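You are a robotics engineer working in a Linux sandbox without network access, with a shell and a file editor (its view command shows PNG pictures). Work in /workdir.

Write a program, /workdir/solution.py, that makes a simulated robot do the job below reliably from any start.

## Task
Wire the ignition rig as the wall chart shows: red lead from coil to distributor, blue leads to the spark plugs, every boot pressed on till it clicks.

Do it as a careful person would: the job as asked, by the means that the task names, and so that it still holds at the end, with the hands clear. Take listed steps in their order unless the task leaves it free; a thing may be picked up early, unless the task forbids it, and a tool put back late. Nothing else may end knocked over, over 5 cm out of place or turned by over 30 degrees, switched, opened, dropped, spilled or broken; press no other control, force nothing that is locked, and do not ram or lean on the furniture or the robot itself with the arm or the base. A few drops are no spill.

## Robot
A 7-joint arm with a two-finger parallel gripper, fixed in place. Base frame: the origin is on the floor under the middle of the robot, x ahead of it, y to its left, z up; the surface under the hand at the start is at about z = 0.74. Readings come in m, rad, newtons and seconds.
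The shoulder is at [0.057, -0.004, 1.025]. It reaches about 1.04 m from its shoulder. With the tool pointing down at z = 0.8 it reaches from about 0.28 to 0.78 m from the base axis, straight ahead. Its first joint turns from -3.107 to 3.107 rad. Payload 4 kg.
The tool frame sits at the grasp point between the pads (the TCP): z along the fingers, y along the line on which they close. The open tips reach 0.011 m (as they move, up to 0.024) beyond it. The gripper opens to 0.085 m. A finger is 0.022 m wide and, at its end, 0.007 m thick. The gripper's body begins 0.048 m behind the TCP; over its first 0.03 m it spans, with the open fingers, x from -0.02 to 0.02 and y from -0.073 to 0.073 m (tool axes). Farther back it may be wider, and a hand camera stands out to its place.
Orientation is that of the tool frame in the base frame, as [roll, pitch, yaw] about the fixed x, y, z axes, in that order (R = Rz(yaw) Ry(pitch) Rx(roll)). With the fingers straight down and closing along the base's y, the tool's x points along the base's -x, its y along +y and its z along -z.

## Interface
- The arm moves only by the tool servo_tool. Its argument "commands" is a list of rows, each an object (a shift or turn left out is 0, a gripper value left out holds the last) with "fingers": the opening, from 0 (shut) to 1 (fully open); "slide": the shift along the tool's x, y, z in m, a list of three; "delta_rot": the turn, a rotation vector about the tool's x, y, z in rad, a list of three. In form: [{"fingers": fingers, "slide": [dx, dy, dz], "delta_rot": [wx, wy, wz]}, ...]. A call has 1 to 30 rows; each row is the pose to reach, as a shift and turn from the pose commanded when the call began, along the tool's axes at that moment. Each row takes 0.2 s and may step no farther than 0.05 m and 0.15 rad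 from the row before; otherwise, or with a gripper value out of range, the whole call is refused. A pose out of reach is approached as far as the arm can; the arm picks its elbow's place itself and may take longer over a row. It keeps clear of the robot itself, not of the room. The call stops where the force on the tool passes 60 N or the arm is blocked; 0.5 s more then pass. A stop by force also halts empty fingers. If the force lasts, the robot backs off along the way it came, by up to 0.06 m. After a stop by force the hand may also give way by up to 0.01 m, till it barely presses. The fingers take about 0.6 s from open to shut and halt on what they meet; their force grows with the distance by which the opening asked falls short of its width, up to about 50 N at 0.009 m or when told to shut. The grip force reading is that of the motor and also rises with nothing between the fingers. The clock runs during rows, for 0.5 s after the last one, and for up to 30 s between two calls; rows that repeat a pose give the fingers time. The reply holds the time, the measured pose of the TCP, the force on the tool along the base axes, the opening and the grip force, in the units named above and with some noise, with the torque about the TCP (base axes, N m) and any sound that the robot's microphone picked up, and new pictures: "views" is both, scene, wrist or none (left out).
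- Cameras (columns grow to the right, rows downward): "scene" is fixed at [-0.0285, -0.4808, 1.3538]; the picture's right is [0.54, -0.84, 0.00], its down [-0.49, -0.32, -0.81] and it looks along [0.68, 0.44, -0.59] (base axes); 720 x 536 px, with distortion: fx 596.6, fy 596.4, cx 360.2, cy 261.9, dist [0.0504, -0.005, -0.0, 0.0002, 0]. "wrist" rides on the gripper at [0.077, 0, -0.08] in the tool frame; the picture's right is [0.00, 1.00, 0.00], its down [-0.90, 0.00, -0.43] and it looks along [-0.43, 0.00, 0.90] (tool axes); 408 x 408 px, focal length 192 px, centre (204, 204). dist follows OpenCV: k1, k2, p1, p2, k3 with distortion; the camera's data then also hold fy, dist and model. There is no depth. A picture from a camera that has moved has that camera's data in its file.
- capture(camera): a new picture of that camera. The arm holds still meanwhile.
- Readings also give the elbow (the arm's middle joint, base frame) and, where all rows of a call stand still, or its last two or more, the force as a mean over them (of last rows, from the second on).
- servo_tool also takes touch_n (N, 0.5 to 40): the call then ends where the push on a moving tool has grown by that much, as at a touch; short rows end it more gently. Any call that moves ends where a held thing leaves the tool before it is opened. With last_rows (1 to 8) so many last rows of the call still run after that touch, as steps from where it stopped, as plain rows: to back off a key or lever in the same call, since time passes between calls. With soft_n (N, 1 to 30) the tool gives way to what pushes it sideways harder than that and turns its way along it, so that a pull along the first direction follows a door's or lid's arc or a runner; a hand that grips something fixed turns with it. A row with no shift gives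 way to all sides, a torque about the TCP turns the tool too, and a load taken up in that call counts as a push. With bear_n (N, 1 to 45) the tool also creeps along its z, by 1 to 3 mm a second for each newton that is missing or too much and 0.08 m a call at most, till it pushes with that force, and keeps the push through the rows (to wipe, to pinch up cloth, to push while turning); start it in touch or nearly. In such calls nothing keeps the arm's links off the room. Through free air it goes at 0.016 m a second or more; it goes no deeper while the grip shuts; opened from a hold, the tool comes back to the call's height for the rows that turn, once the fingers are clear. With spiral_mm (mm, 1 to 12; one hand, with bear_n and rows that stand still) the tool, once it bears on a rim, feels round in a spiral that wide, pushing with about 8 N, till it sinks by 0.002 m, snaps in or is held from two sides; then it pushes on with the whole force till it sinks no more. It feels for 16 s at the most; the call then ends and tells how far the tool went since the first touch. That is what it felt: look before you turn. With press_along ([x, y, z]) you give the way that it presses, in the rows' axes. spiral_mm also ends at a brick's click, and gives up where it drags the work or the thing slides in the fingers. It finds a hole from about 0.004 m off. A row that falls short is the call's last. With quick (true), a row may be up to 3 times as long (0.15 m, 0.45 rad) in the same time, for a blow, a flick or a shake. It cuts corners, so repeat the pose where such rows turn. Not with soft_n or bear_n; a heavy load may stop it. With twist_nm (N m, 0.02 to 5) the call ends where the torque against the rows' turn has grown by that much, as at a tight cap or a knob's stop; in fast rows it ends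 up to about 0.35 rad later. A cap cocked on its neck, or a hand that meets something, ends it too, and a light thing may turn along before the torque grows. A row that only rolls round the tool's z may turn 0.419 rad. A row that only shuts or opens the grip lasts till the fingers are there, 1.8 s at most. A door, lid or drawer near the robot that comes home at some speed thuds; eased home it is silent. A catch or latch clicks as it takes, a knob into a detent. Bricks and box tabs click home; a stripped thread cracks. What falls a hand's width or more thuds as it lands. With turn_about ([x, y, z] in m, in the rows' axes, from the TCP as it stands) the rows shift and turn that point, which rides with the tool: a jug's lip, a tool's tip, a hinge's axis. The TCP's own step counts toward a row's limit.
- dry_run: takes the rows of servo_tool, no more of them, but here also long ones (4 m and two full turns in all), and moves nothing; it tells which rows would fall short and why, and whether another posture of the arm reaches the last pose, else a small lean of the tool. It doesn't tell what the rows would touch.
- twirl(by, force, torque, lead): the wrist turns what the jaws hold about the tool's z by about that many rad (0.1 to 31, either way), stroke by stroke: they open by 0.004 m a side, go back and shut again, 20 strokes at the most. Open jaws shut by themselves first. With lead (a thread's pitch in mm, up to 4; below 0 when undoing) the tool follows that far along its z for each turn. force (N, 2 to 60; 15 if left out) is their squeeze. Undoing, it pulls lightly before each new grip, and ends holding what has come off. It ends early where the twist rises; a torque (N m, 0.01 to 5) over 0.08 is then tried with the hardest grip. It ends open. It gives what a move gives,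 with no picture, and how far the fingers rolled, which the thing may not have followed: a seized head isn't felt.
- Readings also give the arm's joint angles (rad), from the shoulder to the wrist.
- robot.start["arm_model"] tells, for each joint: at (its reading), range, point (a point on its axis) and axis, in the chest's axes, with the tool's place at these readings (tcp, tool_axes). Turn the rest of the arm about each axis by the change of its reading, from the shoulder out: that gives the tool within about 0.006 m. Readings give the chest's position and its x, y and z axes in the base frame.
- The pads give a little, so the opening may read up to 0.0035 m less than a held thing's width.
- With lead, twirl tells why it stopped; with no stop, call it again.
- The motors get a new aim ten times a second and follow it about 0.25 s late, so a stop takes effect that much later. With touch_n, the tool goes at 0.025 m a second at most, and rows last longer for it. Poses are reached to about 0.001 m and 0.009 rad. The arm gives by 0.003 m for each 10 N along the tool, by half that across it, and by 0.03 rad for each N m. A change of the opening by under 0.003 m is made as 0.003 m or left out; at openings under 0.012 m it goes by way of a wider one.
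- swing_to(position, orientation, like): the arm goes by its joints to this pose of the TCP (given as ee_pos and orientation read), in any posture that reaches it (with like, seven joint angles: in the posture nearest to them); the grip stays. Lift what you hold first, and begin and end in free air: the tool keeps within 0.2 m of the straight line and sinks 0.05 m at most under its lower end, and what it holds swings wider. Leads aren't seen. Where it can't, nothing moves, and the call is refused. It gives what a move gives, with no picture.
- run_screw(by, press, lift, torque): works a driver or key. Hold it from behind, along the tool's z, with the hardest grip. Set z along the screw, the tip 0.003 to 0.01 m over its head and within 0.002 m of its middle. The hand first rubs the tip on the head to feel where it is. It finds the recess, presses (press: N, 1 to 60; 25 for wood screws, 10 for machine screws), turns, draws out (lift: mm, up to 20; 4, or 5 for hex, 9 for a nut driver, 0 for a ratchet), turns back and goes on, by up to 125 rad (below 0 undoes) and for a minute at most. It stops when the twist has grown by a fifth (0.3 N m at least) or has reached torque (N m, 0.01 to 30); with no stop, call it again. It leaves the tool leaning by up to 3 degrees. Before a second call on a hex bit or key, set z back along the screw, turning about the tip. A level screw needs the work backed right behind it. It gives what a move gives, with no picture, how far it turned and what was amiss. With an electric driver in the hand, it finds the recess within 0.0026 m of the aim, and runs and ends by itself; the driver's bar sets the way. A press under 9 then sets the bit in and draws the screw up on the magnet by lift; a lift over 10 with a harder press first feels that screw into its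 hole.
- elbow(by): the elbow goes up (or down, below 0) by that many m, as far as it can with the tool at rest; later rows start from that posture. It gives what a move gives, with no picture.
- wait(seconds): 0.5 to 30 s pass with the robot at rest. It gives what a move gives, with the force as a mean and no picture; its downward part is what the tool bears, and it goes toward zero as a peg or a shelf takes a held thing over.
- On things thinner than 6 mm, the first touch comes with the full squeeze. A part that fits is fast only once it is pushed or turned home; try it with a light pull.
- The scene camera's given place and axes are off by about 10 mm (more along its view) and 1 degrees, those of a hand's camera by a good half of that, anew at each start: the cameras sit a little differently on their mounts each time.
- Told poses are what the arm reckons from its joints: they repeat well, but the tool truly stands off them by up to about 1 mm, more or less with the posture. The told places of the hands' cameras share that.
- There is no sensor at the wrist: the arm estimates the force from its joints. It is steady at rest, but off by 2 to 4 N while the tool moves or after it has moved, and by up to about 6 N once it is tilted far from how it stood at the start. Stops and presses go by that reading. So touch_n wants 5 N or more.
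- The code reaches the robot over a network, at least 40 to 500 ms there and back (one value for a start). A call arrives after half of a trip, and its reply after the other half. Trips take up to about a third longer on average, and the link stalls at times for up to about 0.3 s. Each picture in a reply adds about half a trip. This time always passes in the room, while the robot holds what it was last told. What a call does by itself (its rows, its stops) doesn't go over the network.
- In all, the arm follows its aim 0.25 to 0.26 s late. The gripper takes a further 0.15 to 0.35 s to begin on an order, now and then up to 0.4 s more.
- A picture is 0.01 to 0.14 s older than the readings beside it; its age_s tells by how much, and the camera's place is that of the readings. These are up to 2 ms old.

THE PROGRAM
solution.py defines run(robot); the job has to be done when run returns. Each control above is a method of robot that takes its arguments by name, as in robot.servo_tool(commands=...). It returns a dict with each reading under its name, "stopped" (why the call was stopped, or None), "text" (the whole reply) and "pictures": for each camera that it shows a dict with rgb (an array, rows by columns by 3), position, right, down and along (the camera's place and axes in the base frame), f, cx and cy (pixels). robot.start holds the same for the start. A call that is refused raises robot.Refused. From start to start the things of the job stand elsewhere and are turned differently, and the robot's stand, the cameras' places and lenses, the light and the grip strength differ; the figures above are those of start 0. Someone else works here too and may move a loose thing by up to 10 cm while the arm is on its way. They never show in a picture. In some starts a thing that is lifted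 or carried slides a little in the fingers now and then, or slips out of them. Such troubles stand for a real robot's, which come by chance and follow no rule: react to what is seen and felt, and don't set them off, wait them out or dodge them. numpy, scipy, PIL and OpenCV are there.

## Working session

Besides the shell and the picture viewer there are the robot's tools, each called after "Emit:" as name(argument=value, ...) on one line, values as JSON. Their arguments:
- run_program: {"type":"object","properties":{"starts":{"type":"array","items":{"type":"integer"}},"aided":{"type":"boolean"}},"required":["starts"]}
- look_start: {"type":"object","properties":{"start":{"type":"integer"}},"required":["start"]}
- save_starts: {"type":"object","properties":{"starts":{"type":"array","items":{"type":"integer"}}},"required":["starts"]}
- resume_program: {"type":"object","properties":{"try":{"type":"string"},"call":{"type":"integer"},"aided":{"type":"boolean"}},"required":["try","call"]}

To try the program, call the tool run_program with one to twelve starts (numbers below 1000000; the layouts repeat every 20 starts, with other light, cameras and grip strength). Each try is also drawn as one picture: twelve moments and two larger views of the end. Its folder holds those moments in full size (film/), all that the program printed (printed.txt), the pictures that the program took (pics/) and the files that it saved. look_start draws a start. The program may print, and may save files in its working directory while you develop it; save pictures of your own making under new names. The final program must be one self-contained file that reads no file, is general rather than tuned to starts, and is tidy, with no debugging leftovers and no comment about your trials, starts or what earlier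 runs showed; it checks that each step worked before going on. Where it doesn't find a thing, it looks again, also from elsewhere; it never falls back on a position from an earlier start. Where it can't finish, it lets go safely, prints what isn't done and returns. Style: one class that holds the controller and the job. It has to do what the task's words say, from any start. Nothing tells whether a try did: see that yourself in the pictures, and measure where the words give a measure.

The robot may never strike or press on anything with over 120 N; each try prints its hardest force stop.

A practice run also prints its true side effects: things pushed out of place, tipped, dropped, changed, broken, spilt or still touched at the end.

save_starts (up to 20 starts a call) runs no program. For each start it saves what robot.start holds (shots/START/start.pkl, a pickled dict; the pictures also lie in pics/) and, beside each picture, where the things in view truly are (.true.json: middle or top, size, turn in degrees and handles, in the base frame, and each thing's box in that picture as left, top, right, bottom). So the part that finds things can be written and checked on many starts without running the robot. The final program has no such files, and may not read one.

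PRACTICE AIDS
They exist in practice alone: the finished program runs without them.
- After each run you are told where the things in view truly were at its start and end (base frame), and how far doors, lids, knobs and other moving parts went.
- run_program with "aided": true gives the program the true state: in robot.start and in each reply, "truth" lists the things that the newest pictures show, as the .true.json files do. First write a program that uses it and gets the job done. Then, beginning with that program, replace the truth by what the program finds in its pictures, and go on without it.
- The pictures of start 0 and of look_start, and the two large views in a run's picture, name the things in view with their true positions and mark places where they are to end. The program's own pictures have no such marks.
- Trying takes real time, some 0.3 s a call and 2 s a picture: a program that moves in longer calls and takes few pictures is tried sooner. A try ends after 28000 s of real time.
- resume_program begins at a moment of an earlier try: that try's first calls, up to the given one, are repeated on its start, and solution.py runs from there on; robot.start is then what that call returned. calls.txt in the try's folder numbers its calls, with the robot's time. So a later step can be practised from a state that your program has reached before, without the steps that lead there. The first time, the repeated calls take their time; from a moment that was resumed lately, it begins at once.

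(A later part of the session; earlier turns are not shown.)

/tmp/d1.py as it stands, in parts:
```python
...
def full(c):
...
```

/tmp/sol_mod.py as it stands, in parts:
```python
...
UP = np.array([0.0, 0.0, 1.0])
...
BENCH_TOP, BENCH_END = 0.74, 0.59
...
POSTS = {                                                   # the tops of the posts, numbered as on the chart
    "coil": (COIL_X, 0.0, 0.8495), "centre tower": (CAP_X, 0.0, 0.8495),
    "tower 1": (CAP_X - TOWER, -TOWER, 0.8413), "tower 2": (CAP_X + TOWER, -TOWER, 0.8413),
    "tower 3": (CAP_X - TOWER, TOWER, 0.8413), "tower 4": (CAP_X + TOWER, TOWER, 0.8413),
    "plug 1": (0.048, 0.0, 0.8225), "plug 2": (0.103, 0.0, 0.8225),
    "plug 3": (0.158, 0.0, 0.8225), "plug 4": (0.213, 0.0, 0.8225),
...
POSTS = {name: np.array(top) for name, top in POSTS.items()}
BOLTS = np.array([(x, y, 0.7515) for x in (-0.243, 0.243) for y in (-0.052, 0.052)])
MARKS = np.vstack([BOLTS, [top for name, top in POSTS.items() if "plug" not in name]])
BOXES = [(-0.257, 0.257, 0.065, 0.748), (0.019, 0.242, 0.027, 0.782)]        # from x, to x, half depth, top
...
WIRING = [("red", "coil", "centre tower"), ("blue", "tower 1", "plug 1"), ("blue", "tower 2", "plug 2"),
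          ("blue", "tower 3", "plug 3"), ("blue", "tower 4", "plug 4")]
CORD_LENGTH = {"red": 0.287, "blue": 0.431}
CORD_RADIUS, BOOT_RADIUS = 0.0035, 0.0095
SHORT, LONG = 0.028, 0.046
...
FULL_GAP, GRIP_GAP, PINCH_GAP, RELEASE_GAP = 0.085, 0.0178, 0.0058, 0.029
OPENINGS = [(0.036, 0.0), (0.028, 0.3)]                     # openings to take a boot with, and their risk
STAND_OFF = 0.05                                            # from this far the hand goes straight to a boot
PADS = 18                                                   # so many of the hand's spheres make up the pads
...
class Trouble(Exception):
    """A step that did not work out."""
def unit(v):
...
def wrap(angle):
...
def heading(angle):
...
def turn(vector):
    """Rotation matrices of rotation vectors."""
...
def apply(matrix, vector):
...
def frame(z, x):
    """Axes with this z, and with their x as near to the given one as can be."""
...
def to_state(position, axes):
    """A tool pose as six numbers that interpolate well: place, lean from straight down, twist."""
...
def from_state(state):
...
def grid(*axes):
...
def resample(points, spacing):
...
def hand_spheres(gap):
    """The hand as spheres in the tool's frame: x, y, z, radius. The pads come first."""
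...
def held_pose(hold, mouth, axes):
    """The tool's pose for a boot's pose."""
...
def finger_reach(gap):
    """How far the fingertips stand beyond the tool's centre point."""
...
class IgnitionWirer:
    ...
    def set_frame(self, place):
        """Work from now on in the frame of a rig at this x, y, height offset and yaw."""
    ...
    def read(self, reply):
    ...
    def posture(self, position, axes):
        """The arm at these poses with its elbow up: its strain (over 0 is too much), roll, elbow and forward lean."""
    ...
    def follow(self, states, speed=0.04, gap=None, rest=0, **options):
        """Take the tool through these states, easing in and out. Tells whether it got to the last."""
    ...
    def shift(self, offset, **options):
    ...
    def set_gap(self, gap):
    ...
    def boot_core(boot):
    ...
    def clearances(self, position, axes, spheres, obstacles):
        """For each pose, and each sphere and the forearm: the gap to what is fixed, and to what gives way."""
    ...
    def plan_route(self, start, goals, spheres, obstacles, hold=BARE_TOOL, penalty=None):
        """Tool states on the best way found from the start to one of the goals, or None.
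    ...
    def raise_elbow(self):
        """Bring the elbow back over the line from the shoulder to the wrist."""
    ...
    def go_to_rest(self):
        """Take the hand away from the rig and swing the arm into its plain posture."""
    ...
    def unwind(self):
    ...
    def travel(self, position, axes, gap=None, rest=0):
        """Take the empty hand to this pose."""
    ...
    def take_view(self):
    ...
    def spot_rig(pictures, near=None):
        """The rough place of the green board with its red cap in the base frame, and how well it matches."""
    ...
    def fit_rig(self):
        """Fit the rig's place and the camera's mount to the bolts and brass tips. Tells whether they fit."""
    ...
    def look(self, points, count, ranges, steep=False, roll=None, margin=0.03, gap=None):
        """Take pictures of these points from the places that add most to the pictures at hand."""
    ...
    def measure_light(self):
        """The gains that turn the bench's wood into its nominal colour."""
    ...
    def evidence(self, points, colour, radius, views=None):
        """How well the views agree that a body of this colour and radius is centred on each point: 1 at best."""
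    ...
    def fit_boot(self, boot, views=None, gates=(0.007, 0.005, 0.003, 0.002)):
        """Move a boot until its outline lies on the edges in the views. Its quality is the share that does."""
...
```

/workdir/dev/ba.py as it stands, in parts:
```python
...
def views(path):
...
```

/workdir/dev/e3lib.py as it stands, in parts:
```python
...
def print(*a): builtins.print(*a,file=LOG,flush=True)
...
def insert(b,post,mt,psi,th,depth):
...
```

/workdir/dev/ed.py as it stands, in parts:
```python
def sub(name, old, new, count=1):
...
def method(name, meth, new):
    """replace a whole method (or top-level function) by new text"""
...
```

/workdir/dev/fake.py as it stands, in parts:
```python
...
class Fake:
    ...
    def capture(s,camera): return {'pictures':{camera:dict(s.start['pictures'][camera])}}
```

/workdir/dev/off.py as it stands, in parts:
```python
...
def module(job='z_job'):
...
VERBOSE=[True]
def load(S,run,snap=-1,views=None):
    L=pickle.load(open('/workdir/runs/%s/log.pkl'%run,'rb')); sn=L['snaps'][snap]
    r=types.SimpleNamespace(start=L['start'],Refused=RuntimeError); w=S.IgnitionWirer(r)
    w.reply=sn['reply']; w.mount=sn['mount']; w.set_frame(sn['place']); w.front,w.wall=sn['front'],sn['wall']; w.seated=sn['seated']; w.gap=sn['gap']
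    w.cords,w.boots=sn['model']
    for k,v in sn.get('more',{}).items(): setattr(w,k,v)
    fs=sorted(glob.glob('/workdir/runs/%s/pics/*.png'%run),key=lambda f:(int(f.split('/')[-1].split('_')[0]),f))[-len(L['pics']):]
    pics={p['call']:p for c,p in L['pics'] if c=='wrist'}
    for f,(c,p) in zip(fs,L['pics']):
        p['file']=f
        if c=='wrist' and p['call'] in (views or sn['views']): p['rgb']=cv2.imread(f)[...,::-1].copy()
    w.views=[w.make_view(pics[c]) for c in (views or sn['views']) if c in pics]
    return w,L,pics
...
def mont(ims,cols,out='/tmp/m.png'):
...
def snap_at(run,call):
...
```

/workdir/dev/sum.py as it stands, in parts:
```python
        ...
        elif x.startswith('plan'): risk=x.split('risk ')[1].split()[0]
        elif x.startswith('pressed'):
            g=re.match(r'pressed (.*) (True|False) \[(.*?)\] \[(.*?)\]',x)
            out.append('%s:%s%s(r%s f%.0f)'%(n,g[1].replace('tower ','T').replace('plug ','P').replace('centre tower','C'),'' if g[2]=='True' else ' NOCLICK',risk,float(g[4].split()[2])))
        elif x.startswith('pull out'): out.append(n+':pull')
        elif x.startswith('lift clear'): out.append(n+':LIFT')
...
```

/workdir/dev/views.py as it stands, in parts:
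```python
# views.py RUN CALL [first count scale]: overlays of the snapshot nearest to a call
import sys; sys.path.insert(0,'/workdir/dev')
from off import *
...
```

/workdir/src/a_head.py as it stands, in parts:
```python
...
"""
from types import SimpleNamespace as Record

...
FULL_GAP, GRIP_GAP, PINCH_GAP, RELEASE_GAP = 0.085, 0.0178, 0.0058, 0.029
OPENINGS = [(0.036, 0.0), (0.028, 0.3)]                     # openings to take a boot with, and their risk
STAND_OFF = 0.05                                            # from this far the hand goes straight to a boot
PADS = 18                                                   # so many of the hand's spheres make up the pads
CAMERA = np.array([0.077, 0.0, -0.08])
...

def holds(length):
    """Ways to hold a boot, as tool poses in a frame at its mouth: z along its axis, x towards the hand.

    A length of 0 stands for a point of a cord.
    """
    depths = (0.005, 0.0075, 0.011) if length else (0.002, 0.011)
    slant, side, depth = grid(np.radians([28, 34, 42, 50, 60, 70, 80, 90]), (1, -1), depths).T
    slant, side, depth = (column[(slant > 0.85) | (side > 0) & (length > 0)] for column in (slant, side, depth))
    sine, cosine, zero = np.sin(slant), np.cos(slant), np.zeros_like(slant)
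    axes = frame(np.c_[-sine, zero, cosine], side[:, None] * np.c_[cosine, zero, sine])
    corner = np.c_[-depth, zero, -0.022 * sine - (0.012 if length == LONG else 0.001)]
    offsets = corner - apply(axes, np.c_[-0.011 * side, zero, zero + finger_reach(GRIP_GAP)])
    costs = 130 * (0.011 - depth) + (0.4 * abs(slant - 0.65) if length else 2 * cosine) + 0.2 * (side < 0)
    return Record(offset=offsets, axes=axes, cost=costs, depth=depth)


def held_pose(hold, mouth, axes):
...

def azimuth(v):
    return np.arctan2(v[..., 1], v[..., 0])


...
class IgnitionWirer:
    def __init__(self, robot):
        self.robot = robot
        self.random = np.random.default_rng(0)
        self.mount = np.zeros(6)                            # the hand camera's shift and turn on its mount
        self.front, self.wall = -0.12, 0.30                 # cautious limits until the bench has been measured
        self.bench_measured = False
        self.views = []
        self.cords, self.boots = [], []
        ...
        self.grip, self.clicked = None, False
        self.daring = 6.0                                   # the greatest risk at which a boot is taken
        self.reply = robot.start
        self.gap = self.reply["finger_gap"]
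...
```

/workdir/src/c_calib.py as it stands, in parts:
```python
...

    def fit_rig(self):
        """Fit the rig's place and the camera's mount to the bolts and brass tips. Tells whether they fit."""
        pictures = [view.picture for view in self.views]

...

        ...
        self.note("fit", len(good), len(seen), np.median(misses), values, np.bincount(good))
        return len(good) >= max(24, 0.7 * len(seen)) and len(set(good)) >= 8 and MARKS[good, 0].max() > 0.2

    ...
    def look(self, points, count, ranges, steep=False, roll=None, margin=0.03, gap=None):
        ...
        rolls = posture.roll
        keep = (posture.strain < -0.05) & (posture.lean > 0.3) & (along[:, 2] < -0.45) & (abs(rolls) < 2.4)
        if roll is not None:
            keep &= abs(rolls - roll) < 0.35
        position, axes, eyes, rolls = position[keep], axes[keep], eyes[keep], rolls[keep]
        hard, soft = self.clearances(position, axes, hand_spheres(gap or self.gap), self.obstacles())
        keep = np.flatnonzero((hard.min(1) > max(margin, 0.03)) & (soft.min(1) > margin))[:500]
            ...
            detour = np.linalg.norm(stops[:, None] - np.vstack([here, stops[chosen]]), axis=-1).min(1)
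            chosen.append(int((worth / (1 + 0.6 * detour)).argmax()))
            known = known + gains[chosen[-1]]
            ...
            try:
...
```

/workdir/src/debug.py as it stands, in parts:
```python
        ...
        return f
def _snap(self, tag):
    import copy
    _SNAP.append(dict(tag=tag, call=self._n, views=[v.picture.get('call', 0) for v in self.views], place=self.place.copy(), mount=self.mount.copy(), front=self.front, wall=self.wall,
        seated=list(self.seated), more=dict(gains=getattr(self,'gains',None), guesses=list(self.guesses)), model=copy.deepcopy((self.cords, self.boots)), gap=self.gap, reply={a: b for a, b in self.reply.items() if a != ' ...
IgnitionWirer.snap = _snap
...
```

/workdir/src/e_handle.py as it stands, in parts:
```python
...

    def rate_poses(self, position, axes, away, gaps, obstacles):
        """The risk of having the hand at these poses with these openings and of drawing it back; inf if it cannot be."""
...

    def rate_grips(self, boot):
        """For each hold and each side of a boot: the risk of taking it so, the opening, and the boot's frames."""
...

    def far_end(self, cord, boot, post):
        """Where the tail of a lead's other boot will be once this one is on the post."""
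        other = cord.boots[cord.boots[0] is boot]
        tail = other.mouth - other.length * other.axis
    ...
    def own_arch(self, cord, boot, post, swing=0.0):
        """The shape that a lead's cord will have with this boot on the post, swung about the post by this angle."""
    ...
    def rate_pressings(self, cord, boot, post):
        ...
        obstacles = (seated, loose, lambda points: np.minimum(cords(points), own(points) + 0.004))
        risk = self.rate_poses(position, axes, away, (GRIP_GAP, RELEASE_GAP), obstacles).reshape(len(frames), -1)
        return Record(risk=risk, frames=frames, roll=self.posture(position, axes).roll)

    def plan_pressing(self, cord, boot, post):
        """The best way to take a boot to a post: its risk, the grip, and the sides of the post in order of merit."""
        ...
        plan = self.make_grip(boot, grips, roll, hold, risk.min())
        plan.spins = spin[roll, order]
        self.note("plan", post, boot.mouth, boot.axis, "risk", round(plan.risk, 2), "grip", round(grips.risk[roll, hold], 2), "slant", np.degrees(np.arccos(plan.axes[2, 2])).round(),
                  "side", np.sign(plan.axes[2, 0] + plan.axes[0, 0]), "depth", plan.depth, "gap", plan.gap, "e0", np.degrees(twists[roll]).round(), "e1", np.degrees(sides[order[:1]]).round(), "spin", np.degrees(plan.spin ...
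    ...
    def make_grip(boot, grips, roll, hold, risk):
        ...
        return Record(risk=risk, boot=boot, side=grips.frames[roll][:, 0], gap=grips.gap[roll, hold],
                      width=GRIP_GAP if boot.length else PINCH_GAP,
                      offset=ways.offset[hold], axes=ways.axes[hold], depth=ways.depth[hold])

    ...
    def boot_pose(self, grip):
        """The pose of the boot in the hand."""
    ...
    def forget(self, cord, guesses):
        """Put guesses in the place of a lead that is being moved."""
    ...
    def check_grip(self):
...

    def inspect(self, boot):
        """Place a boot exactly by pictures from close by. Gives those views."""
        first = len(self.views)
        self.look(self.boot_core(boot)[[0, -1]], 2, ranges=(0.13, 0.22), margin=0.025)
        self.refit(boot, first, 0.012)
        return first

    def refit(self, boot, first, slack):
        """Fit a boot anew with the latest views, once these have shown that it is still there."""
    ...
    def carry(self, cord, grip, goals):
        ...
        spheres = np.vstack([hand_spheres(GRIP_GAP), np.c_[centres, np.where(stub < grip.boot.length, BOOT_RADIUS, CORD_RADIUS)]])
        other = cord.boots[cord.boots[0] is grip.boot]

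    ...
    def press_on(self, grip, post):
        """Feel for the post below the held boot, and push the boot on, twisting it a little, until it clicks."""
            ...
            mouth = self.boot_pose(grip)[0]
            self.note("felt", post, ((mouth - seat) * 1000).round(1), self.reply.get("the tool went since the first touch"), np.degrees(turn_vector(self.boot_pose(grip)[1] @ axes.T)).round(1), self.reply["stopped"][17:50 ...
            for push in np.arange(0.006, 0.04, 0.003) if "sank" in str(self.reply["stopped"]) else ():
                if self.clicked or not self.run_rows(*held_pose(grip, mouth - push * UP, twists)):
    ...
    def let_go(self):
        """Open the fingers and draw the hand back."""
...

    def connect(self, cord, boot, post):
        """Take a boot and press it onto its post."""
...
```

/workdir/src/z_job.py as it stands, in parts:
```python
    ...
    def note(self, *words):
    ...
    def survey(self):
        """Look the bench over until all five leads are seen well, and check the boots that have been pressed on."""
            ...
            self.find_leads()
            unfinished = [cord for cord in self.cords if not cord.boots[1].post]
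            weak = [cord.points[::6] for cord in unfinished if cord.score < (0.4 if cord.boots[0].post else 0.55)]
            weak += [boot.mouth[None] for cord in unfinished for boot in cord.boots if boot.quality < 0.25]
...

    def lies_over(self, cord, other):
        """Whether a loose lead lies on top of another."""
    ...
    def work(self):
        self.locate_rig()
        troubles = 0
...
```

```bash
cd /workdir && cp -r src src_013 && python3 - <<'E'
import sys; sys.path.insert(0,'dev')
from ed import *
# ---- head
sub('a_head','''OPENINGS = [(0.036, 0.0), (0.028, 0.3)]                     # openings to take a boot with, and their risk
''','''OPENINGS = [(0.036, 0.0), (0.028, 0.3)]                     # openings to take a boot with, and their risk
SKEWS = [(0.0, 0.024), (0.45, 0.03), (0.8, 0.046), (1.05, 0.07)]       # angles to pinch a cord at, and their openings
''')
method('a_head','holds','''
def holds(length):
    """Ways to hold a boot, as tool poses in a frame at its mouth: z along its axis, x towards the hand.

    A length of 0 stands for a point of a cord.
    """
    depths = (0.005, 0.0075, 0.011) if length else (0.002, 0.005, 0.011)
    slant, side, depth = grid(np.radians([28, 34, 42, 50, 60, 70, 80, 90]), (1, -1), depths).T
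    slant, side, depth = (column[(slant > 0.85) | (side > 0) & (slant > 0.7 * (length == 0))] for column in (slant, side, depth))
    sine, cosine, zero = np.sin(slant), np.cos(slant), np.zeros_like(slant)
    axes = frame(np.c_[-sine, zero, cosine], side[:, None] * np.c_[cosine, zero, sine])
    behind = 0.022 * sine + (0.012 if length == LONG else 0.001) if length else 0.011 * sine ** 4
    offsets = np.c_[-depth, zero, -behind] - apply(axes, np.c_[-0.011 * side, zero, zero + finger_reach(GRIP_GAP)])
    costs = 130 * (0.011 - depth) + (0.4 * abs(slant - 0.65) if length else cosine) + 0.2 * (side < 0)
    return Record(offset=offsets, axes=axes, cost=costs, depth=depth)
''')
sub('a_head','''        self.daring = 6.0                                   # the greatest risk at which a boot is taken
''','''        self.tried = []                                     # the places where the hand has gone for a lead
        self.detours = 0                                    # leads moved aside since the last boot went on
''')
sub('a_head','''def azimuth(v):''','''def off_board(points):
    """How far points are from the rig's board, seen from above."""
    return np.maximum(abs(points[..., 0]) - BOXES[0][1], abs(points[..., 1]) - BOXES[0][2])


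def other_boot(cord, boot):
    return cord.boots[cord.boots[0] is boot]


def azimuth(v):''')
# ---- calibration
sub('c_calib','(posture.lean > 0.3) & (along','(posture.lean > 0.05) & (along')
sub('c_calib','''        position, axes, eyes, rolls = position[keep], axes[keep], eyes[keep], rolls[keep]
        hard,''','''        ease = np.interp(posture.lean, (0.05, 0.3), (0.4, 1.0))
        position, axes, eyes, rolls, ease = (values[keep] for values in (position, axes, eyes, rolls, ease))
        hard,''')
sub('c_calib','''        position, axes, eyes, rolls = position[keep], axes[keep], eyes[keep], rolls[keep]
        if not''','''        position, axes, eyes, rolls, ease = (values[keep] for values in (position, axes, eyes, rolls, ease))
        if not''')
sub('c_calib','(worth / (1 + 0.6 * detour))','(worth * ease / (1 + 0.6 * detour))')
sub('c_calib','''    def fit_rig(self):
        """Fit the rig's place and the camera's mount to the bolts and brass tips. Tells whether they fit."""''','''    def fit_rig(self):
        """Fit the rig's place and the camera's mount to the bolts and brass tips. Gives the marks that fit, if enough do."""''')
sub('c_calib','''        return len(good) >= max(24, 0.7 * len(seen)) and len(set(good)) >= 8 and MARKS[good, 0].max() > 0.2''',
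'''        return MARKS[good if len(good) >= max(24, 0.7 * len(seen)) and len(set(good)) >= 8 else []]''')
method('c_calib','locate_rig','''
    def locate_rig(self, attempt):
        """Find the rig roughly from afar, then exactly from above, which also tells how the hand's camera sits."""
        pictures = self.robot.start["pictures"]
        if attempt:
            swing = turn(0.5 * (-1) ** attempt * (attempt - 1) * UP)
            place = self.shoulder + swing @ (self.position - self.shoulder)
            self.shift(max(1.15 - self.position[2], 0.0) * UP)
            self.travel(np.r_[place[:2], 1.15], swing @ self.axes, rest=1)
            pictures = {name: self.robot.capture(camera=name)["pictures"][name] for name in pictures}
        place, match = max((self.spot_rig([picture]) for picture in pictures.values()), key=lambda found: found[1])
        self.note("spot", place, match)
        if match < 0.4:
            raise Trouble("the rig was not seen")
        self.set_frame(place)
        self.raise_elbow()
        self.views = []
        roll = self.posture(self.position, self.axes).roll
        self.look(MARKS, 1, ranges=(0.36, 0.45), steep=True, roll=roll.clip(-2.2, 2.2))
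        for share in (1.3, 0.2, -0.9, -1.9):
            self.look(MARKS, 1, ranges=(0.24, 0.34), steep=True, roll=np.sign(roll) * share)
        self.set_frame(self.spot_rig([view.picture for view in self.views], near=place)[0])
        if not (self.fit_rig()[:, 0] > 0.2).any():
            self.look(MARKS, 2, ranges=(0.2, 0.3), steep=True)
            self.look(BOLTS[2:], 2, ranges=(0.2, 0.35), steep=True)
            if not len(self.fit_rig()):
                raise Trouble("the rig could not be measured")
        self.measure_light()
''')
# ---- grips
method('e_handle','rate_grips','''
    def rate_grips(self, boot, rolls=np.radians(np.arange(0, 360, 10)), openings=OPENINGS, lead=None):
        """For each side of a boot and each hold: the risk of taking it so, the opening, and the boot's frames.

        The closing fingers may push the given lead aside. Where the hand has been before, other grips get their turn.
        """
        ways = holds(boot.length)
        frames = frame(boot.axis, UP + [1e-3, 0, 0]) @ turn(rolls[:, None] * UP)
        position, axes = held_pose(ways, boot.mouth, frames[:, None])
        away = unit(frames[:, None, :, 0] - axes[..., 2])
        closed = self.rate_poses(position, axes, away, GRIP_GAP, self.obstacles(boot, lead), backs=(0.0,))
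        risks = np.array([np.maximum(closed, self.rate_poses(position, axes, away, gap, self.obstacles(boot))) + extra
                          for gap, extra in openings]).reshape(len(openings), len(frames), -1)
        failures = sum(np.linalg.norm(place - boot.mouth) < 0.012 for place in self.tried)
        return Record(risk=risks.min(0) + ways.cost + failures * self.random.uniform(1.5, 3.5, risks.shape[1:]),
                      gap=np.array(openings)[risks.argmin(0), 0], frames=frames, roll=self.posture(position, axes).roll)
''')
method('e_handle','rate_poses','''
    def rate_poses(self, position, axes, away, gap, obstacles, backs=(0.0, 0.3, 0.6, 1.0)):
        """The risk of having the hand at these poses with this opening and of drawing it back; inf if it cannot be."""
        position, axes, away = position.reshape(-1, 3), axes.reshape(-1, 3, 3), away.reshape(-1, 3)
        strain = np.maximum(self.posture(position, axes).strain, self.posture(position + STAND_OFF * away, axes).strain)
        risk = np.where(strain < 0, 3 * np.clip(strain + 0.25, 0, None), np.inf)
        worst = np.zeros(len(risk))
        for back in backs:
            left = np.flatnonzero(np.isfinite(risk + worst))
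            if len(left):
                hard, soft = self.clearances(position[left] + back * STAND_OFF * away[left], axes[left], hand_spheres(gap), obstacles)
                pads, body = hard[:, :PADS].min(1), hard[:, PADS:].min(1)
                found = 80 * np.clip(0.015 - body, 0, None) + 50 * np.clip(0.018 - soft[:, PADS:].min(1), 0, None)
                found += 450 * np.clip(0.003 - soft[:, :PADS].min(1), 0, None)
                worst[left] = np.maximum(worst[left], np.where((pads > 0.0012) & (body > 0.004), found, np.inf))
        return risk + worst
''')
sub('e_handle','''        risk = self.rate_poses(position, axes, away, (GRIP_GAP, RELEASE_GAP), obstacles).reshape(len(frames), -1)
''','''        risk = np.maximum(self.rate_poses(position, axes, away, GRIP_GAP, obstacles, backs=(0.0,)),
                          self.rate_poses(position, axes, away, RELEASE_GAP, obstacles)).reshape(len(frames), -1)
''')
sub('e_handle','cord.boots[cord.boots[0] is boot]','other_boot(cord, boot)',count=0)
sub('e_handle','cord.boots[cord.boots[0] is grip.boot]','other_boot(cord, grip.end)')
sub('e_handle','''        plan.spins = spin[roll, order]
''','''        plan.spins, plan.cord, plan.end = spin[roll, order], cord, boot
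        plan.excess = plan.risk - min(pressings.risk.min(), 9.0) - 0.7
''')
s=open('src/e_handle.py').read()
s=s[:s.index('    def connect(self')].rstrip('\n')+'\n'
open('src/e_handle.py','w').write(s)
method('e_handle','inspect','''
    def inspect(self, boot):
        """Place a boot exactly by pictures from close by."""
        first = len(self.views)
        self.look(self.boot_core(boot)[[0, -1]], 2, ranges=(0.13, 0.22), margin=0.025)
        boot.views = self.views[first:]
        self.refit(boot, 0.012)
''')
method('e_handle','refit','''
    def refit(self, boot, slack):
        """Fit a boot anew with its close views, once the latest has shown that it is still there."""
        fitted = self.fit_boot(boot, boot.views)
        there = self.evidence(self.boot_core(fitted), "dark", 0.005, self.views[-1:]).mean()
        moved = np.linalg.norm(self.boot_core(fitted).mean(0) - self.boot_core(boot).mean(0))
        self.note("refit", round(fitted.quality, 2), "there", round(there, 2), "moved", round(moved * 1000, 1), "turned", np.degrees(np.arccos(min(1, fitted.axis @ boot.axis))).round(1), "doubt", round(fitted.doubt * 1000, 2))
        if there < -0.1 or moved > slack:
            raise Trouble("the boot is not where it was")
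        vars(boot).update(vars(self.fit_boot(fitted, gates=(0.003, 0.002, 0.0015))))
''')
method('e_handle','take','''
    def take(self, grip):
        """Close the fingers on a boot or a cord, after a last look from just before it."""
        boot = grip.boot

        def pose(back):
            position, axes = held_pose(grip, boot.mouth, frame(boot.axis, grip.side))
            return position + back * unit(frame(boot.axis, grip.side)[:, 0] - axes[:, 2]), axes

        self.tried.append(boot.mouth)
        self.unwind()
        try:
            self.travel(*pose(STAND_OFF), gap=grip.gap, rest=2)
        except Trouble:
            self.go_to_rest()
            self.travel(*pose(STAND_OFF), gap=grip.gap, rest=2)
        self.take_view()
        if boot.length:
            boot.views = boot.views + self.views[-1:]
            self.refit(boot, 0.005)
        elif self.evidence(boot.piece, grip.cord.colour, 0.007, self.views[-1:]).mean() < -0.4:
            raise Trouble("the cord is not where it was")
        grip.back = (pose(STAND_OFF)[0] - pose(0.0)[0]) @ pose(0.0)[1]
        self.grip = grip
        if not self.follow([to_state(*pose(back)) for back in (0.6 * STAND_OFF, 0.008)], speed=0.012):
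            raise Trouble("the hand was stopped before the lead")
        self.follow(to_state(*pose(0.0 if boot.length else -0.001)), speed=0.004, touch_n=8)
        short = (self.position - pose(0.0)[0]) @ frame(boot.axis, grip.side)[:, 0]
        self.note("at boot", ((self.position - pose(0.0)[0]) * 1000).round(1), self.force.round(1), self.joints.round(1))
        if short > max(grip.depth - 0.0025, 0.0025):
            raise Trouble("something is under the fingers")
        grip.offset = (self.aim[0] - boot.mouth) @ frame(boot.axis, grip.side)
        grip.route = to_state(*self.aim)[None]
        self.set_gap(0.0)
        self.note("closed", self.reply["finger_gap"], self.reply["gripper_force"], self.force.round(1))
        self.check_grip()
''')
method('e_handle','carry','''
    def carry(self, grip, goals, lift=0.035):
        """Lift what is held and take it to the first of these states that can be reached."""
        cord, other = grip.cord, other_boot(grip.cord, grip.end)
        start = to_state(*self.boot_pose(grip)) + [0, -0.02 * (grip.boot.mouth[1] > self.wall - 0.07), lift, 0, 0, 0]
        stub = np.arange(0.009 - grip.overhang, grip.boot.length + 0.05, 0.009)
        radii = np.where(stub + grip.overhang < grip.end.length, BOOT_RADIUS, CORD_RADIUS)
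        spheres = np.vstack([hand_spheres(GRIP_GAP), np.c_[(-stub[:, None] * UP - grip.offset) @ grip.axes, radii]])
        may_snag = {"touch_n": 15} if not other.post and off_board(cord.points).min() < -0.02 else {}

        def strain(states):
            """The risk of tugging at the other boot if that is seated, or else of lifting it off the bench."""
            mouths, axes = from_state(states)
            if not other.post:
                return 12 * np.clip(mouths[..., 2].max(1) - 0.91, 0, None)
            span = mouths - (grip.boot.length + 0.04) * axes[..., 2] - (other.mouth + (other.length + 0.04) * UP)
            slack = CORD_LENGTH[cord.colour] - max(grip.overhang - grip.end.length, 0) - 0.11 - np.linalg.norm(span, axis=-1)
            return 300 * np.clip(np.minimum(slack[:, [0, -1]].min(1, keepdims=True), 0) - slack, 0, None).max(1)

        for goal in goals:
            route = self.plan_route(start, goal[None], spheres, self.obstacles(cord=cord), grip, strain)
            if route is not None:
                grip.route = np.vstack([to_state(*self.aim), route])
                arrived = self.follow(grip.route, speed=0.025, rest=1, **may_snag)
                self.raise_elbow()
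                self.check_grip()
                if not arrived:
                    raise Trouble("the hand was stopped on its way")
                return
        raise Trouble("no way to carry the lead")
''')
sub('e_handle','''                      width=GRIP_GAP if boot.length else PINCH_GAP,''','''                      width=GRIP_GAP if boot.length else PINCH_GAP, overhang=0.0,''')
sub('e_handle','''self.reply["stopped"][17:50])
            for push in np.arange(0.006, 0.04, 0.003) if "sank" in str(self.reply["stopped"]) else ():''','''str(self.reply["stopped"])[17:50])
            entered = "sank" in str(self.reply["stopped"]) or mouth[2] < seat[2] + 0.007
            for push in np.arange(0.006, 0.04, 0.003) if entered else ():''')
open('src/e_handle.py','a').write('''
    def connect(self, grip, post):
        """Take a boot and press it onto its post."""
        cord = grip.cord
        self.snap("take " + post)
        self.take(grip)
        twist = to_state(*self.boot_pose(grip))[5]
        self.carry(grip, [np.r_[POSTS[post] + 0.022 * UP, 0, 0, twist + spin] for spin in grip.spins[:8:2]])
        swing = 0.15 if any(end.post for end in cord.boots) else 0.6 if cord.colour == "blue" else 2.4
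        self.forget(cord, [self.own_arch(cord, grip.boot, post, angle) for angle in np.linspace(-swing, swing, 9)])
        if not self.press_on(grip, post):
            self.follow(grip.route[:0:-1], speed=0.025)
            self.follow(grip.route[0], speed=0.004, touch_n=8)
            self.guesses = [cord.points]
            raise Trouble("the boot did not click")
        self.seated.append(post)
        self.detours = 0
        self.let_go()
''')
open('src/f_room.py','w').write('''
    # ------------------------------------------------------------------ making room

    def unfinished(self):
        return [cord for cord in self.cords if not cord.boots[1].post]

    @staticmethod
    def ends_to_take(cord):
        """The boots of an unfinished lead that can be the next to go on."""
        return cord.boots[1:] if cord.boots[0].post else [boot for boot in cord.boots if boot.length == SHORT]

    @staticmethod
    def course(cord, boot, spacing=0.01):
        """A whole lead as a line of points that begins at this boot's mouth."""
        line = resample(np.vstack([cord.boots[0].mouth, cord.points, cord.boots[1].mouth]), spacing)
        return line if boot is cord.boots[0] else line[::-1]

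    def lies_over(self, cord, other):
        """Whether a lead lies on top of another."""
        upper, lower = (self.course(lead, lead.boots[0], 0.002) for lead in (cord, other))
        gaps = upper[:, None] - lower
        heights = gaps[np.linalg.norm(gaps[..., :2], axis=-1) < 0.005][:, 2]
        heights = heights[abs(heights) < 0.03]
        return len(heights) > 0 and heights.mean() > 0.001

    def tangle(self, cord, boot, move=None):
        """How much other leads crowd a boot, and how much they weigh on its lead; after each of the moves, if given."""
        def line_of(lead, end):
            if move is None or lead is not move.cord:
                return self.course(lead, end)
            return move.lines if end is move.boot else move.lines[:, ::-1]

        line, crowding, weight = line_of(cord, boot), 0.0, 0.0
        for other in self.unfinished():
            if other is not cord:
                theirs = line_of(other, other.boots[0])
                gaps = np.hypot(*(line[..., :, None, i] - theirs[..., None, :, i] for i in (0, 1)))
                on_top = other is move.cord if move and (move.cord is cord or move.cord is other) else self.lies_over(other, cord)
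                near = gaps[..., :int(100 * boot.length) + 1, :].min((-1, -2))
                crowding = crowding + (150 if on_top else 100) * np.clip(0.03 - near, 0, None) + (gaps.min(-1) < 0.03).mean(-1)
                to_end, along = np.arange(gaps.shape[-2])[::-1, None], np.arange(gaps.shape[-1])
                overhang = np.minimum(to_end, np.minimum(along, along[::-1])).clip(2, 12) / 12
                weight = weight + 4 * on_top * ((gaps < 0.008) * overhang).max((-1, -2))
        return Record(crowding=crowding, weight=weight, line=line)

    def hindrance(self, cord, boot, move=None):
        """A quick estimate of how hard it is to take a lead by this boot; after each of the moves, if given."""
        tangle = self.tangle(cord, boot, move)
        mouth, inner, far = (tangle.line[..., i, :] * [1, 1, 0] for i in (0, 3, -1))
        wrist = mouth + 0.17 * unit(inner - mouth) - self.shoulder * [1, 1, 0]
        return (tangle.crowding + tangle.weight + 60 * np.clip(0.03 - off_board(mouth), 0, 0.03)
                + 2000 * np.clip(mouth[..., 1] - self.wall + 0.1, 0, 0.055) ** 2
                + 30 * np.clip(np.linalg.norm(wrist, axis=-1) - 0.7, 0, 0.25)
                + 15 * np.clip(0.14 - far[..., 1], 0, None) * (not cord.boots[0].post))

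    def hardship(self, plans, move=None):
        """How hard the easiest of these plans is, and in part the later work; after each of the moves, if given."""
        now = reduce(np.minimum, [self.hindrance(plan.cord, plan.end, move) + plan.unexplained * (not move or move.cord is not plan.cord)
                                  for plan in plans])
        return now + 0.2 * sum(reduce(np.minimum, [self.hindrance(cord, boot, move) for boot in self.ends_to_take(cord)])
                               for cord in self.unfinished())

    def moves(self, cord, boot):
        """The lines that a lead can be drawn into by this boot, and what speaks against each. A loose lead trails like a rod."""
        line, anchor = self.course(cord, boot), other_boot(cord, boot).post
        places = grid(np.arange(BENCH_END - 0.03, -0.4, -0.04), np.arange(self.front + 0.06, self.wall - 0.07, 0.025), [BENCH_TOP + 0.015])
        pull, length = (places - line[0]) * [1, 1, 0], 0.01 * (len(line) - 1)
        distance = np.linalg.norm(pull, axis=1)
        if anchor:
            ends = np.tile(np.r_[line[-1, :2], places[0, 2]], (len(places), 1))
            span = (np.linalg.norm(places - ends, axis=1) - boot.length) / CORD_LENGTH[cord.colour]
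            possible, cost = (span > 0.45) & (span < 0.7), 100 * (span - 0.6) ** 2
        else:
            angle = wrap(azimuth(line[0] - line[-1]) - azimuth(pull))
            shares = np.array([[0.25], [0.5], [0.75], [1.0]])
            trail = heading(azimuth(pull) + 2 * np.arctan(np.tan(angle / 2) * np.exp(-shares * distance / length)))
            track = places - (1 - shares[..., None]) * pull - length * trail
            ends, possible, cost = track[-1], abs(angle) < 1.9, 1.5 * (off_board(track) < 0.01).any(0)
        lines = np.linspace(places, ends, len(line), axis=1)
        cost = cost + 0.5 * distance + 3 * (off_board(lines[:, :8 if anchor else None]) < 0.015).any(1)
        possible &= (distance > 0.04) & (off_board(places) > 0.025) & (ends[:, 1] > self.front + 0.03) & (abs(ends[:, 0]) < BENCH_END)
        return Record(cord=cord, boot=boot, lines=lines[possible], cost=cost[possible])

    def grips_at(self, cord, boot, overhang):
        """The best ways to take a lead by this boot, or by its cord at this distance from the boot's mouth."""
        if overhang:
            line, index = self.course(cord, boot, 0.004), int(overhang / 0.004)
            point, axis = line[index], unit(line[index - 3] - line[index + 3])
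            if point[2] < BENCH_TOP + CORD_RADIUS + 0.003:
                point, axis = np.r_[point[:2], BENCH_TOP + CORD_RADIUS], unit(axis * [1, 1, 0])
            rated = []
            for (skew, gap), side, way in product(SKEWS, (1, -1), (1, -1)):
                if skew or side > 0:
                    spot = Record(mouth=point, axis=turn(side * skew * frame(axis, UP)[:, 0]) @ (way * axis), length=0.0,
                                  piece=line[index - 3:index + 4], way=way)
                    rolls = np.zeros(1) if skew else np.radians(np.arange(0, 360, 20))
                    rated.append((spot, self.rate_grips(spot, rolls, [(gap, skew)], cord)))
        else:
            rated = [(boot, self.rate_grips(boot))]
        found = [(grips.risk[roll, hold], spot, grips, roll, hold)
                 for spot, grips in rated for hold, roll in enumerate(grips.risk.argmin(0)) if np.isfinite(grips.risk[roll, hold])]
        chosen = [self.make_grip(spot, grips, roll, hold, risk) for risk, spot, grips, roll, hold in sorted(found, key=lambda row: row[0])[:14]]
        for grip in chosen:
            grip.cord, grip.end, grip.overhang = cord, boot, overhang
        return chosen

    def plan_move(self, plans):
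        """The grip and the place for the move of a lead that helps one of these plans most, and by how much it does."""
        for plan in plans:
            plan.unexplained = max(min(plan.excess, 7.0) + plan.weight - self.hindrance(plan.cord, plan.end), 0.0)
        before, options = self.hardship(plans), []
        for cord in self.unfinished():
            for boot in cord.boots:
                move = self.moves(cord, boot) if not boot.post else None
                if move and len(move.lines):
                    cost = move.cost + self.hardship(plans, move) - before + 0.5 * self.tangle(cord, boot).weight
                    best = np.argsort(cost)[:40]
                    options += [(cost[best] + (0.5 + 4 * overhang if overhang else 0.0), move.lines[best], cord, boot, overhang)
                                for overhang in np.r_[0.0, boot.length + np.array([0.015, 0.04, 0.07, 0.1, 0.14])]]
        best = Record(gain=-np.inf)
        for cost, lines, cord, boot, overhang in sorted(options, key=lambda option: option[0][0]):
            if -cost[0] - 0.25 < best.gain:
                break
            ways = unit(lines[:, 0] - lines[:, -1])
            places, obstacles = lines[:, 0] - overhang * ways, self.obstacles(cord=cord)
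            for grip in self.grips_at(cord, boot, overhang):
                frames = frame(ways * (grip.boot.way if overhang else 1), UP)
                position, axes = held_pose(grip, places, frames)
                risk = self.rate_poses(position, axes, unit(UP - axes[..., 2]), RELEASE_GAP, obstacles)
                risk[abs(self.posture(position, axes).roll - grip.roll) > 2.6] = np.inf
                gain = -(cost + 0.5 * (grip.risk + risk) + 0.1 * grip.risk ** 2)
                if gain.max() > best.gain:
                    i = gain.argmax()
                    best = Record(gain=gain[i], grip=grip, place=places[i], frame=frames[i], line=lines[i], way=ways[i])
        if np.isfinite(best.gain): g = best.grip; self.note("move?", "gain", round(best.gain, 2), "before", round(before, 2), g.cord.colour, g.end.mouth, "overhang", g.overhang, "risk", round(g.risk, 2), "gap", g.gap, "slant", np.degrees(np.arccos(g.axes[2, 2])).round(), "depth", g.depth, "to", best.line[0, :2], best.line[-1, :2])
        return best

    def relocate(self, move):
        """Take a lead, draw it to its new place and lay it down."""
        grip = move.grip
        self.detours += 1
        self.note("relocate")
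        if not grip.overhang:
            self.inspect(grip.boot)
        self.snap("move")
        self.take(grip)
        goal = to_state(move.place + 0.06 * UP - 0.015 * move.way, move.frame)
        twist = to_state(*self.boot_pose(grip))[5]
        goal[5] = twist + wrap(goal[5] - twist)
        self.carry(grip, [goal], lift=0.06)
        self.follow(to_state(*held_pose(grip, move.place, move.frame)), speed=0.01)
        self.forget(grip.cord, [move.line])
        self.let_go()
''')
sub('e_handle','''offset=ways.offset[hold], axes''','''roll=grips.roll[roll, hold], offset=ways.offset[hold], axes''')
sub('a_head','''from types import''','''from functools import reduce
from itertools import product
from types import''')
s=open('src/z_job.py').read()
s=s[:s.index('    def lies_over')]+'''    def fill(self, post, leads):
        """Put a boot of one of these leads on the post, or move a lead so that this gets easier."""
        def plan(cord, boot):
            grip = self.plan_pressing(cord, boot, post)
            grip.weight = self.tangle(cord, boot).weight
            return grip

        def made_room(best):
            if best.excess + best.weight < 1.3 + 0.7 * self.detours:
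                return False
            move = self.plan_move(plans)
            worth_it = move.gain > (0.3 * self.detours if best.risk < 7 + self.detours else -np.inf)
            if worth_it:
                self.relocate(move)
            return worth_it

        plans = [plan(cord, boot) for cord in leads for boot in self.ends_to_take(cord)]
        if not plans:
            raise Trouble("a lead was not found")
        best = min(plans, key=lambda grip: grip.risk + grip.weight + 2 * max(0.0, 0.6 - grip.end.quality))
        self.note("choice", best.end.mouth, [(round(p.excess, 1), round(p.weight, 1)) for p in plans])
        if made_room(best):
            return
        self.inspect(best.end)
        expected = best.risk
        vars(best).update(vars(plan(best.cord, best.end)))
        if best.risk > expected + 1 and made_room(best):
            return
        if not np.isfinite(best.risk):
            raise Trouble("a boot cannot be taken")
        self.connect(best, post)

    def next_step(self):
        """Do the next thing that the wiring lacks. Tells whether there was one."""
        for colour, *posts in WIRING:
            empty = [post for post in posts if post not in self.seated]
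            if empty:
                begun = None if len(empty) == 2 else posts[posts[0] == empty[0]]
                self.fill(empty[0], [cord for cord in self.unfinished() if cord.colour == colour and cord.boots[0].post == begun])
                return True
        return False

    def work(self):
        for attempt in range(5):
            try:
                self.locate_rig(attempt)
                break
            except Trouble as trouble:
                self.note("TROUBLE", trouble)
        else:
            return print("Not done: the rig was not found, so no lead is wired.")
        troubles = 0
        for _ in range(30):
            try:
                self.survey()
                if not self.next_step():
                    break
            except Trouble as trouble:
                self.note("TROUBLE", trouble)
                self.snap("trouble")
                troubles += 1
                self.let_go()
                if troubles > 5:
                    break
        self.go_to_rest()
        print("seated", len(self.seated), "troubles", troubles)


def run(robot):
    IgnitionWirer(robot).work()
'''
s=s.replace('''            unfinished = [cord for cord in self.cords if not cord.boots[1].post]
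''','').replace('in unfinished','in self.unfinished()')
open('src/z_job.py','w').write(s)
E
sed -i 's/cords, self.boots)), gap/cords, self.boots), _NOVIEW(self)), gap/' src/debug.py
python3 - <<'E'
p='/workdir/src/debug.py'; s=open(p).read()
s=s.replace("def _snap(self, tag):","def _NOVIEW(self): return {id(b.views): [] for c in self.cords for b in c.boots if hasattr(b, 'views')} | {id(b.views): [] for b in self.boots if hasattr(b, 'views')}\ndef _snap(self, tag):")
s=s.replace("guesses=list(self.guesses))","guesses=list(self.guesses), tried=list(self.tried), detours=self.detours)")
open(p,'w').write(s)
p='/workdir/dev/sum.py'; s=open(p).read()
s=s.replace("            out.append('%s:%s%s(r%s","            if g: out.append('%s:%s%s(r%s").replace("x.startswith('pull out')","x.startswith('relocate')").replace("out.append(n+':pull')","out.append(n+':'+mv)")
s=s.replace("        elif x.startswith('pressed'):","        elif x.startswith('move?'): mv='move(%s %s g%s)'%(x.split()[5],'pinch' if float(x.split('overhang ')[1].split()[0]) else 'boot',x.split()[2])\n        elif x.startswith('pressed'):").replace("ns=0","ns=0; mv=''")
open(p,'w').write(s)
E
./build.sh
cat > dev/t_move.py <<'E'
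# t_move.py RUN[:CALL]...: what the planner would do at a survey
import sys; sys.path.insert(0,'/workdir/dev')
from off import *
S=module(); ims=[]; VERBOSE[0]=False
class Stop(Exception): pass
def draw(w,move,title):
    im=np.full((265,620,3),255,np.uint8); P=lambda X:np.int32(np.c_[(X[:,0]+0.63)*500,(0.35-X[:,1])*500])
    cv2.rectangle(im,*map(tuple,P(np.array([[-.257,.065],[.257,-.065]])).tolist()),(0,160,0)); cv2.rectangle(im,*map(tuple,P(np.array([[-.63,w.wall],[.6,w.front]])).tolist()),(160,100,0))
    for c in sorted(w.cords,key=lambda c:sum(w.lies_over(c,o) for o in w.cords if o is not c)):
        cv2.polylines(im,[P(w.course(c,c.boots[0]))],False,(255,255,255),4); cv2.polylines(im,[P(w.course(c,c.boots[0]))],False,(255,0,0) if c.colour=='red' else (0,0,255),2)
        for b in c.boots: cv2.polylines(im,[P(w.boot_core(b))],False,(0,0,0),7)
    if move is not None:
        g=move.grip if hasattr(move,'grip') else move
        cv2.circle(im,tuple(P(g.boot.mouth[None])[0].tolist()),8,(255,0,255),2)
        if hasattr(move,'line'): cv2.polylines(im,[P(move.line)],False,(255,0,255),1)
    cv2.putText(im,title,(3,260),0,0.45,(0,0,0),1); return im
for a in sys.argv[1:]:
    run,_,call=a.partition(':'); L=pickle.load(open('/workdir/runs/%s/log.pkl'%run,'rb')); sn=L['snaps']
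    k=snap_at(run,int(call)) if call else [i for i,s in enumerate(sn) if s['tag']=='survey' or i==len(sn)-1][0]
    while k+1<len(sn) and sn[k+1]['tag']=='survey' and sn[k]['tag']=='survey': k+=1
    w,L,pics=load(S,run,k,views=[-1]); w.seated=list(w.seated); res=[None,'']
    def rel(m): res[:]=[m,'move gain %.1f risk %.1f gap %.3f'%(m.gain,m.grip.risk,m.grip.gap)]
    def con(g,post): res[:]=[g,'connect %s risk %.1f weight %.1f'%(post,g.risk,g.weight)]
    w.relocate=rel; w.connect=con; w.inspect=lambda b:None
    w.note=lambda *x: print('   ',*x) if x[0] in('choice','move?') else None
    t=time.time(); print(a)
    try: w.next_step()
    except S.Trouble as e: res[1]=str(e)
    print('   ->',res[1],'%.0fs'%(time.time()-t)); ims.append(draw(w,res[0],a+' '+res[1]))
mont(ims,2)
E
python3 dev/t_move.py 013_start1 013_start2 013_start11 013_start13 013_start18 009_start9 009_start3 006_start0 006_start4 006_start5 2>&1 | grep -v Warn
```

```text
1501 solution.py
013_start1
    choice [0.128  0.2734 0.749 ] [(2.8, 4.0), (1.7, 4.0)]
    move? gain 4.97 before 10.98 blue [0.1937 0.2093 0.749 ] overhang 0.0 risk 0.94 gap 0.036 slant 60.0 depth 0.005 to [0.56  0.085] [0.0781 0.2183]
   -> move gain 5.0 risk 0.9 gap 0.036 3s
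013_start2
    choice [-0.1677  0.295   0.749 ] [(inf, 0.0), (inf, 0.0)]
    move? gain 5.61 before 10.03 red [0.1687 0.2825 0.749 ] overhang 0.043 risk 2.53 gap 0.07 slant 60.0 depth 0.005 to [0.44 0.11] [0.1214 0.2287]
   -> move gain 5.6 risk 2.5 gap 0.070 6s
013_start11
    choice [-0.0805  0.3098  0.749 ] [(0.1, 0.0), (inf, 0.0)]
   -> connect coil risk 0.8 weight 0.0 1s
013_start13
    choice [0.1883 0.2429 0.7534] [(4.6, 0.0), (inf, 0.0)]
    move? gain 2.97 before 7.8 red [0.1883 0.2429 0.7534] overhang 0.128 risk 1.96 gap 0.03 slant 70.0 depth 0.002 to [0.56  0.112] [0.2318 0.2007]
   -> move gain 3.0 risk 2.0 gap 0.030 4s
013_start18
    choice [0.1493 0.2562 0.7521] [(4.0, 0.0), (2.4, 0.0)]
    move? gain 3.58 before 10.97 red [0.1493 0.2562 0.7521] overhang 0.043 risk 1.43 gap 0.024 slant 90.0 depth 0.002 to [ 0.52  -0.013] [0.2161 0.1395]
   -> move gain 3.6 risk 1.4 gap 0.024 4s
009_start9
    choice [0.053  0.2414 0.7503] [(inf, 0.0), (inf, 0.0)]
    move? gain 6.33 before 12.46 red [0.053  0.2414 0.7503] overhang 0.043 risk 1.81 gap 0.024 slant 70.0 depth 0.002 to [0.56  0.065] [0.2356 0.167 ]
   -> move gain 6.3 risk 1.8 gap 0.024 3s
009_start3
    choice [0.0967 0.2448 0.749 ] [(2.6, 0.0), (1.6, 0.0)]
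    move? gain 1.43 before 5.2 red [0.0967 0.2448 0.749 ] overhang 0.0 risk 1.95 gap 0.028 slant 34.0 depth 0.005 to [0.4  0.19] [0.0604 0.2075]
   -> move gain 1.4 risk 1.9 gap 0.028 4s
006_start0
   -> a lead was not found 0s
006_start4
   -> a lead was not found 0s
006_start5
   -> a lead was not found 0s
```

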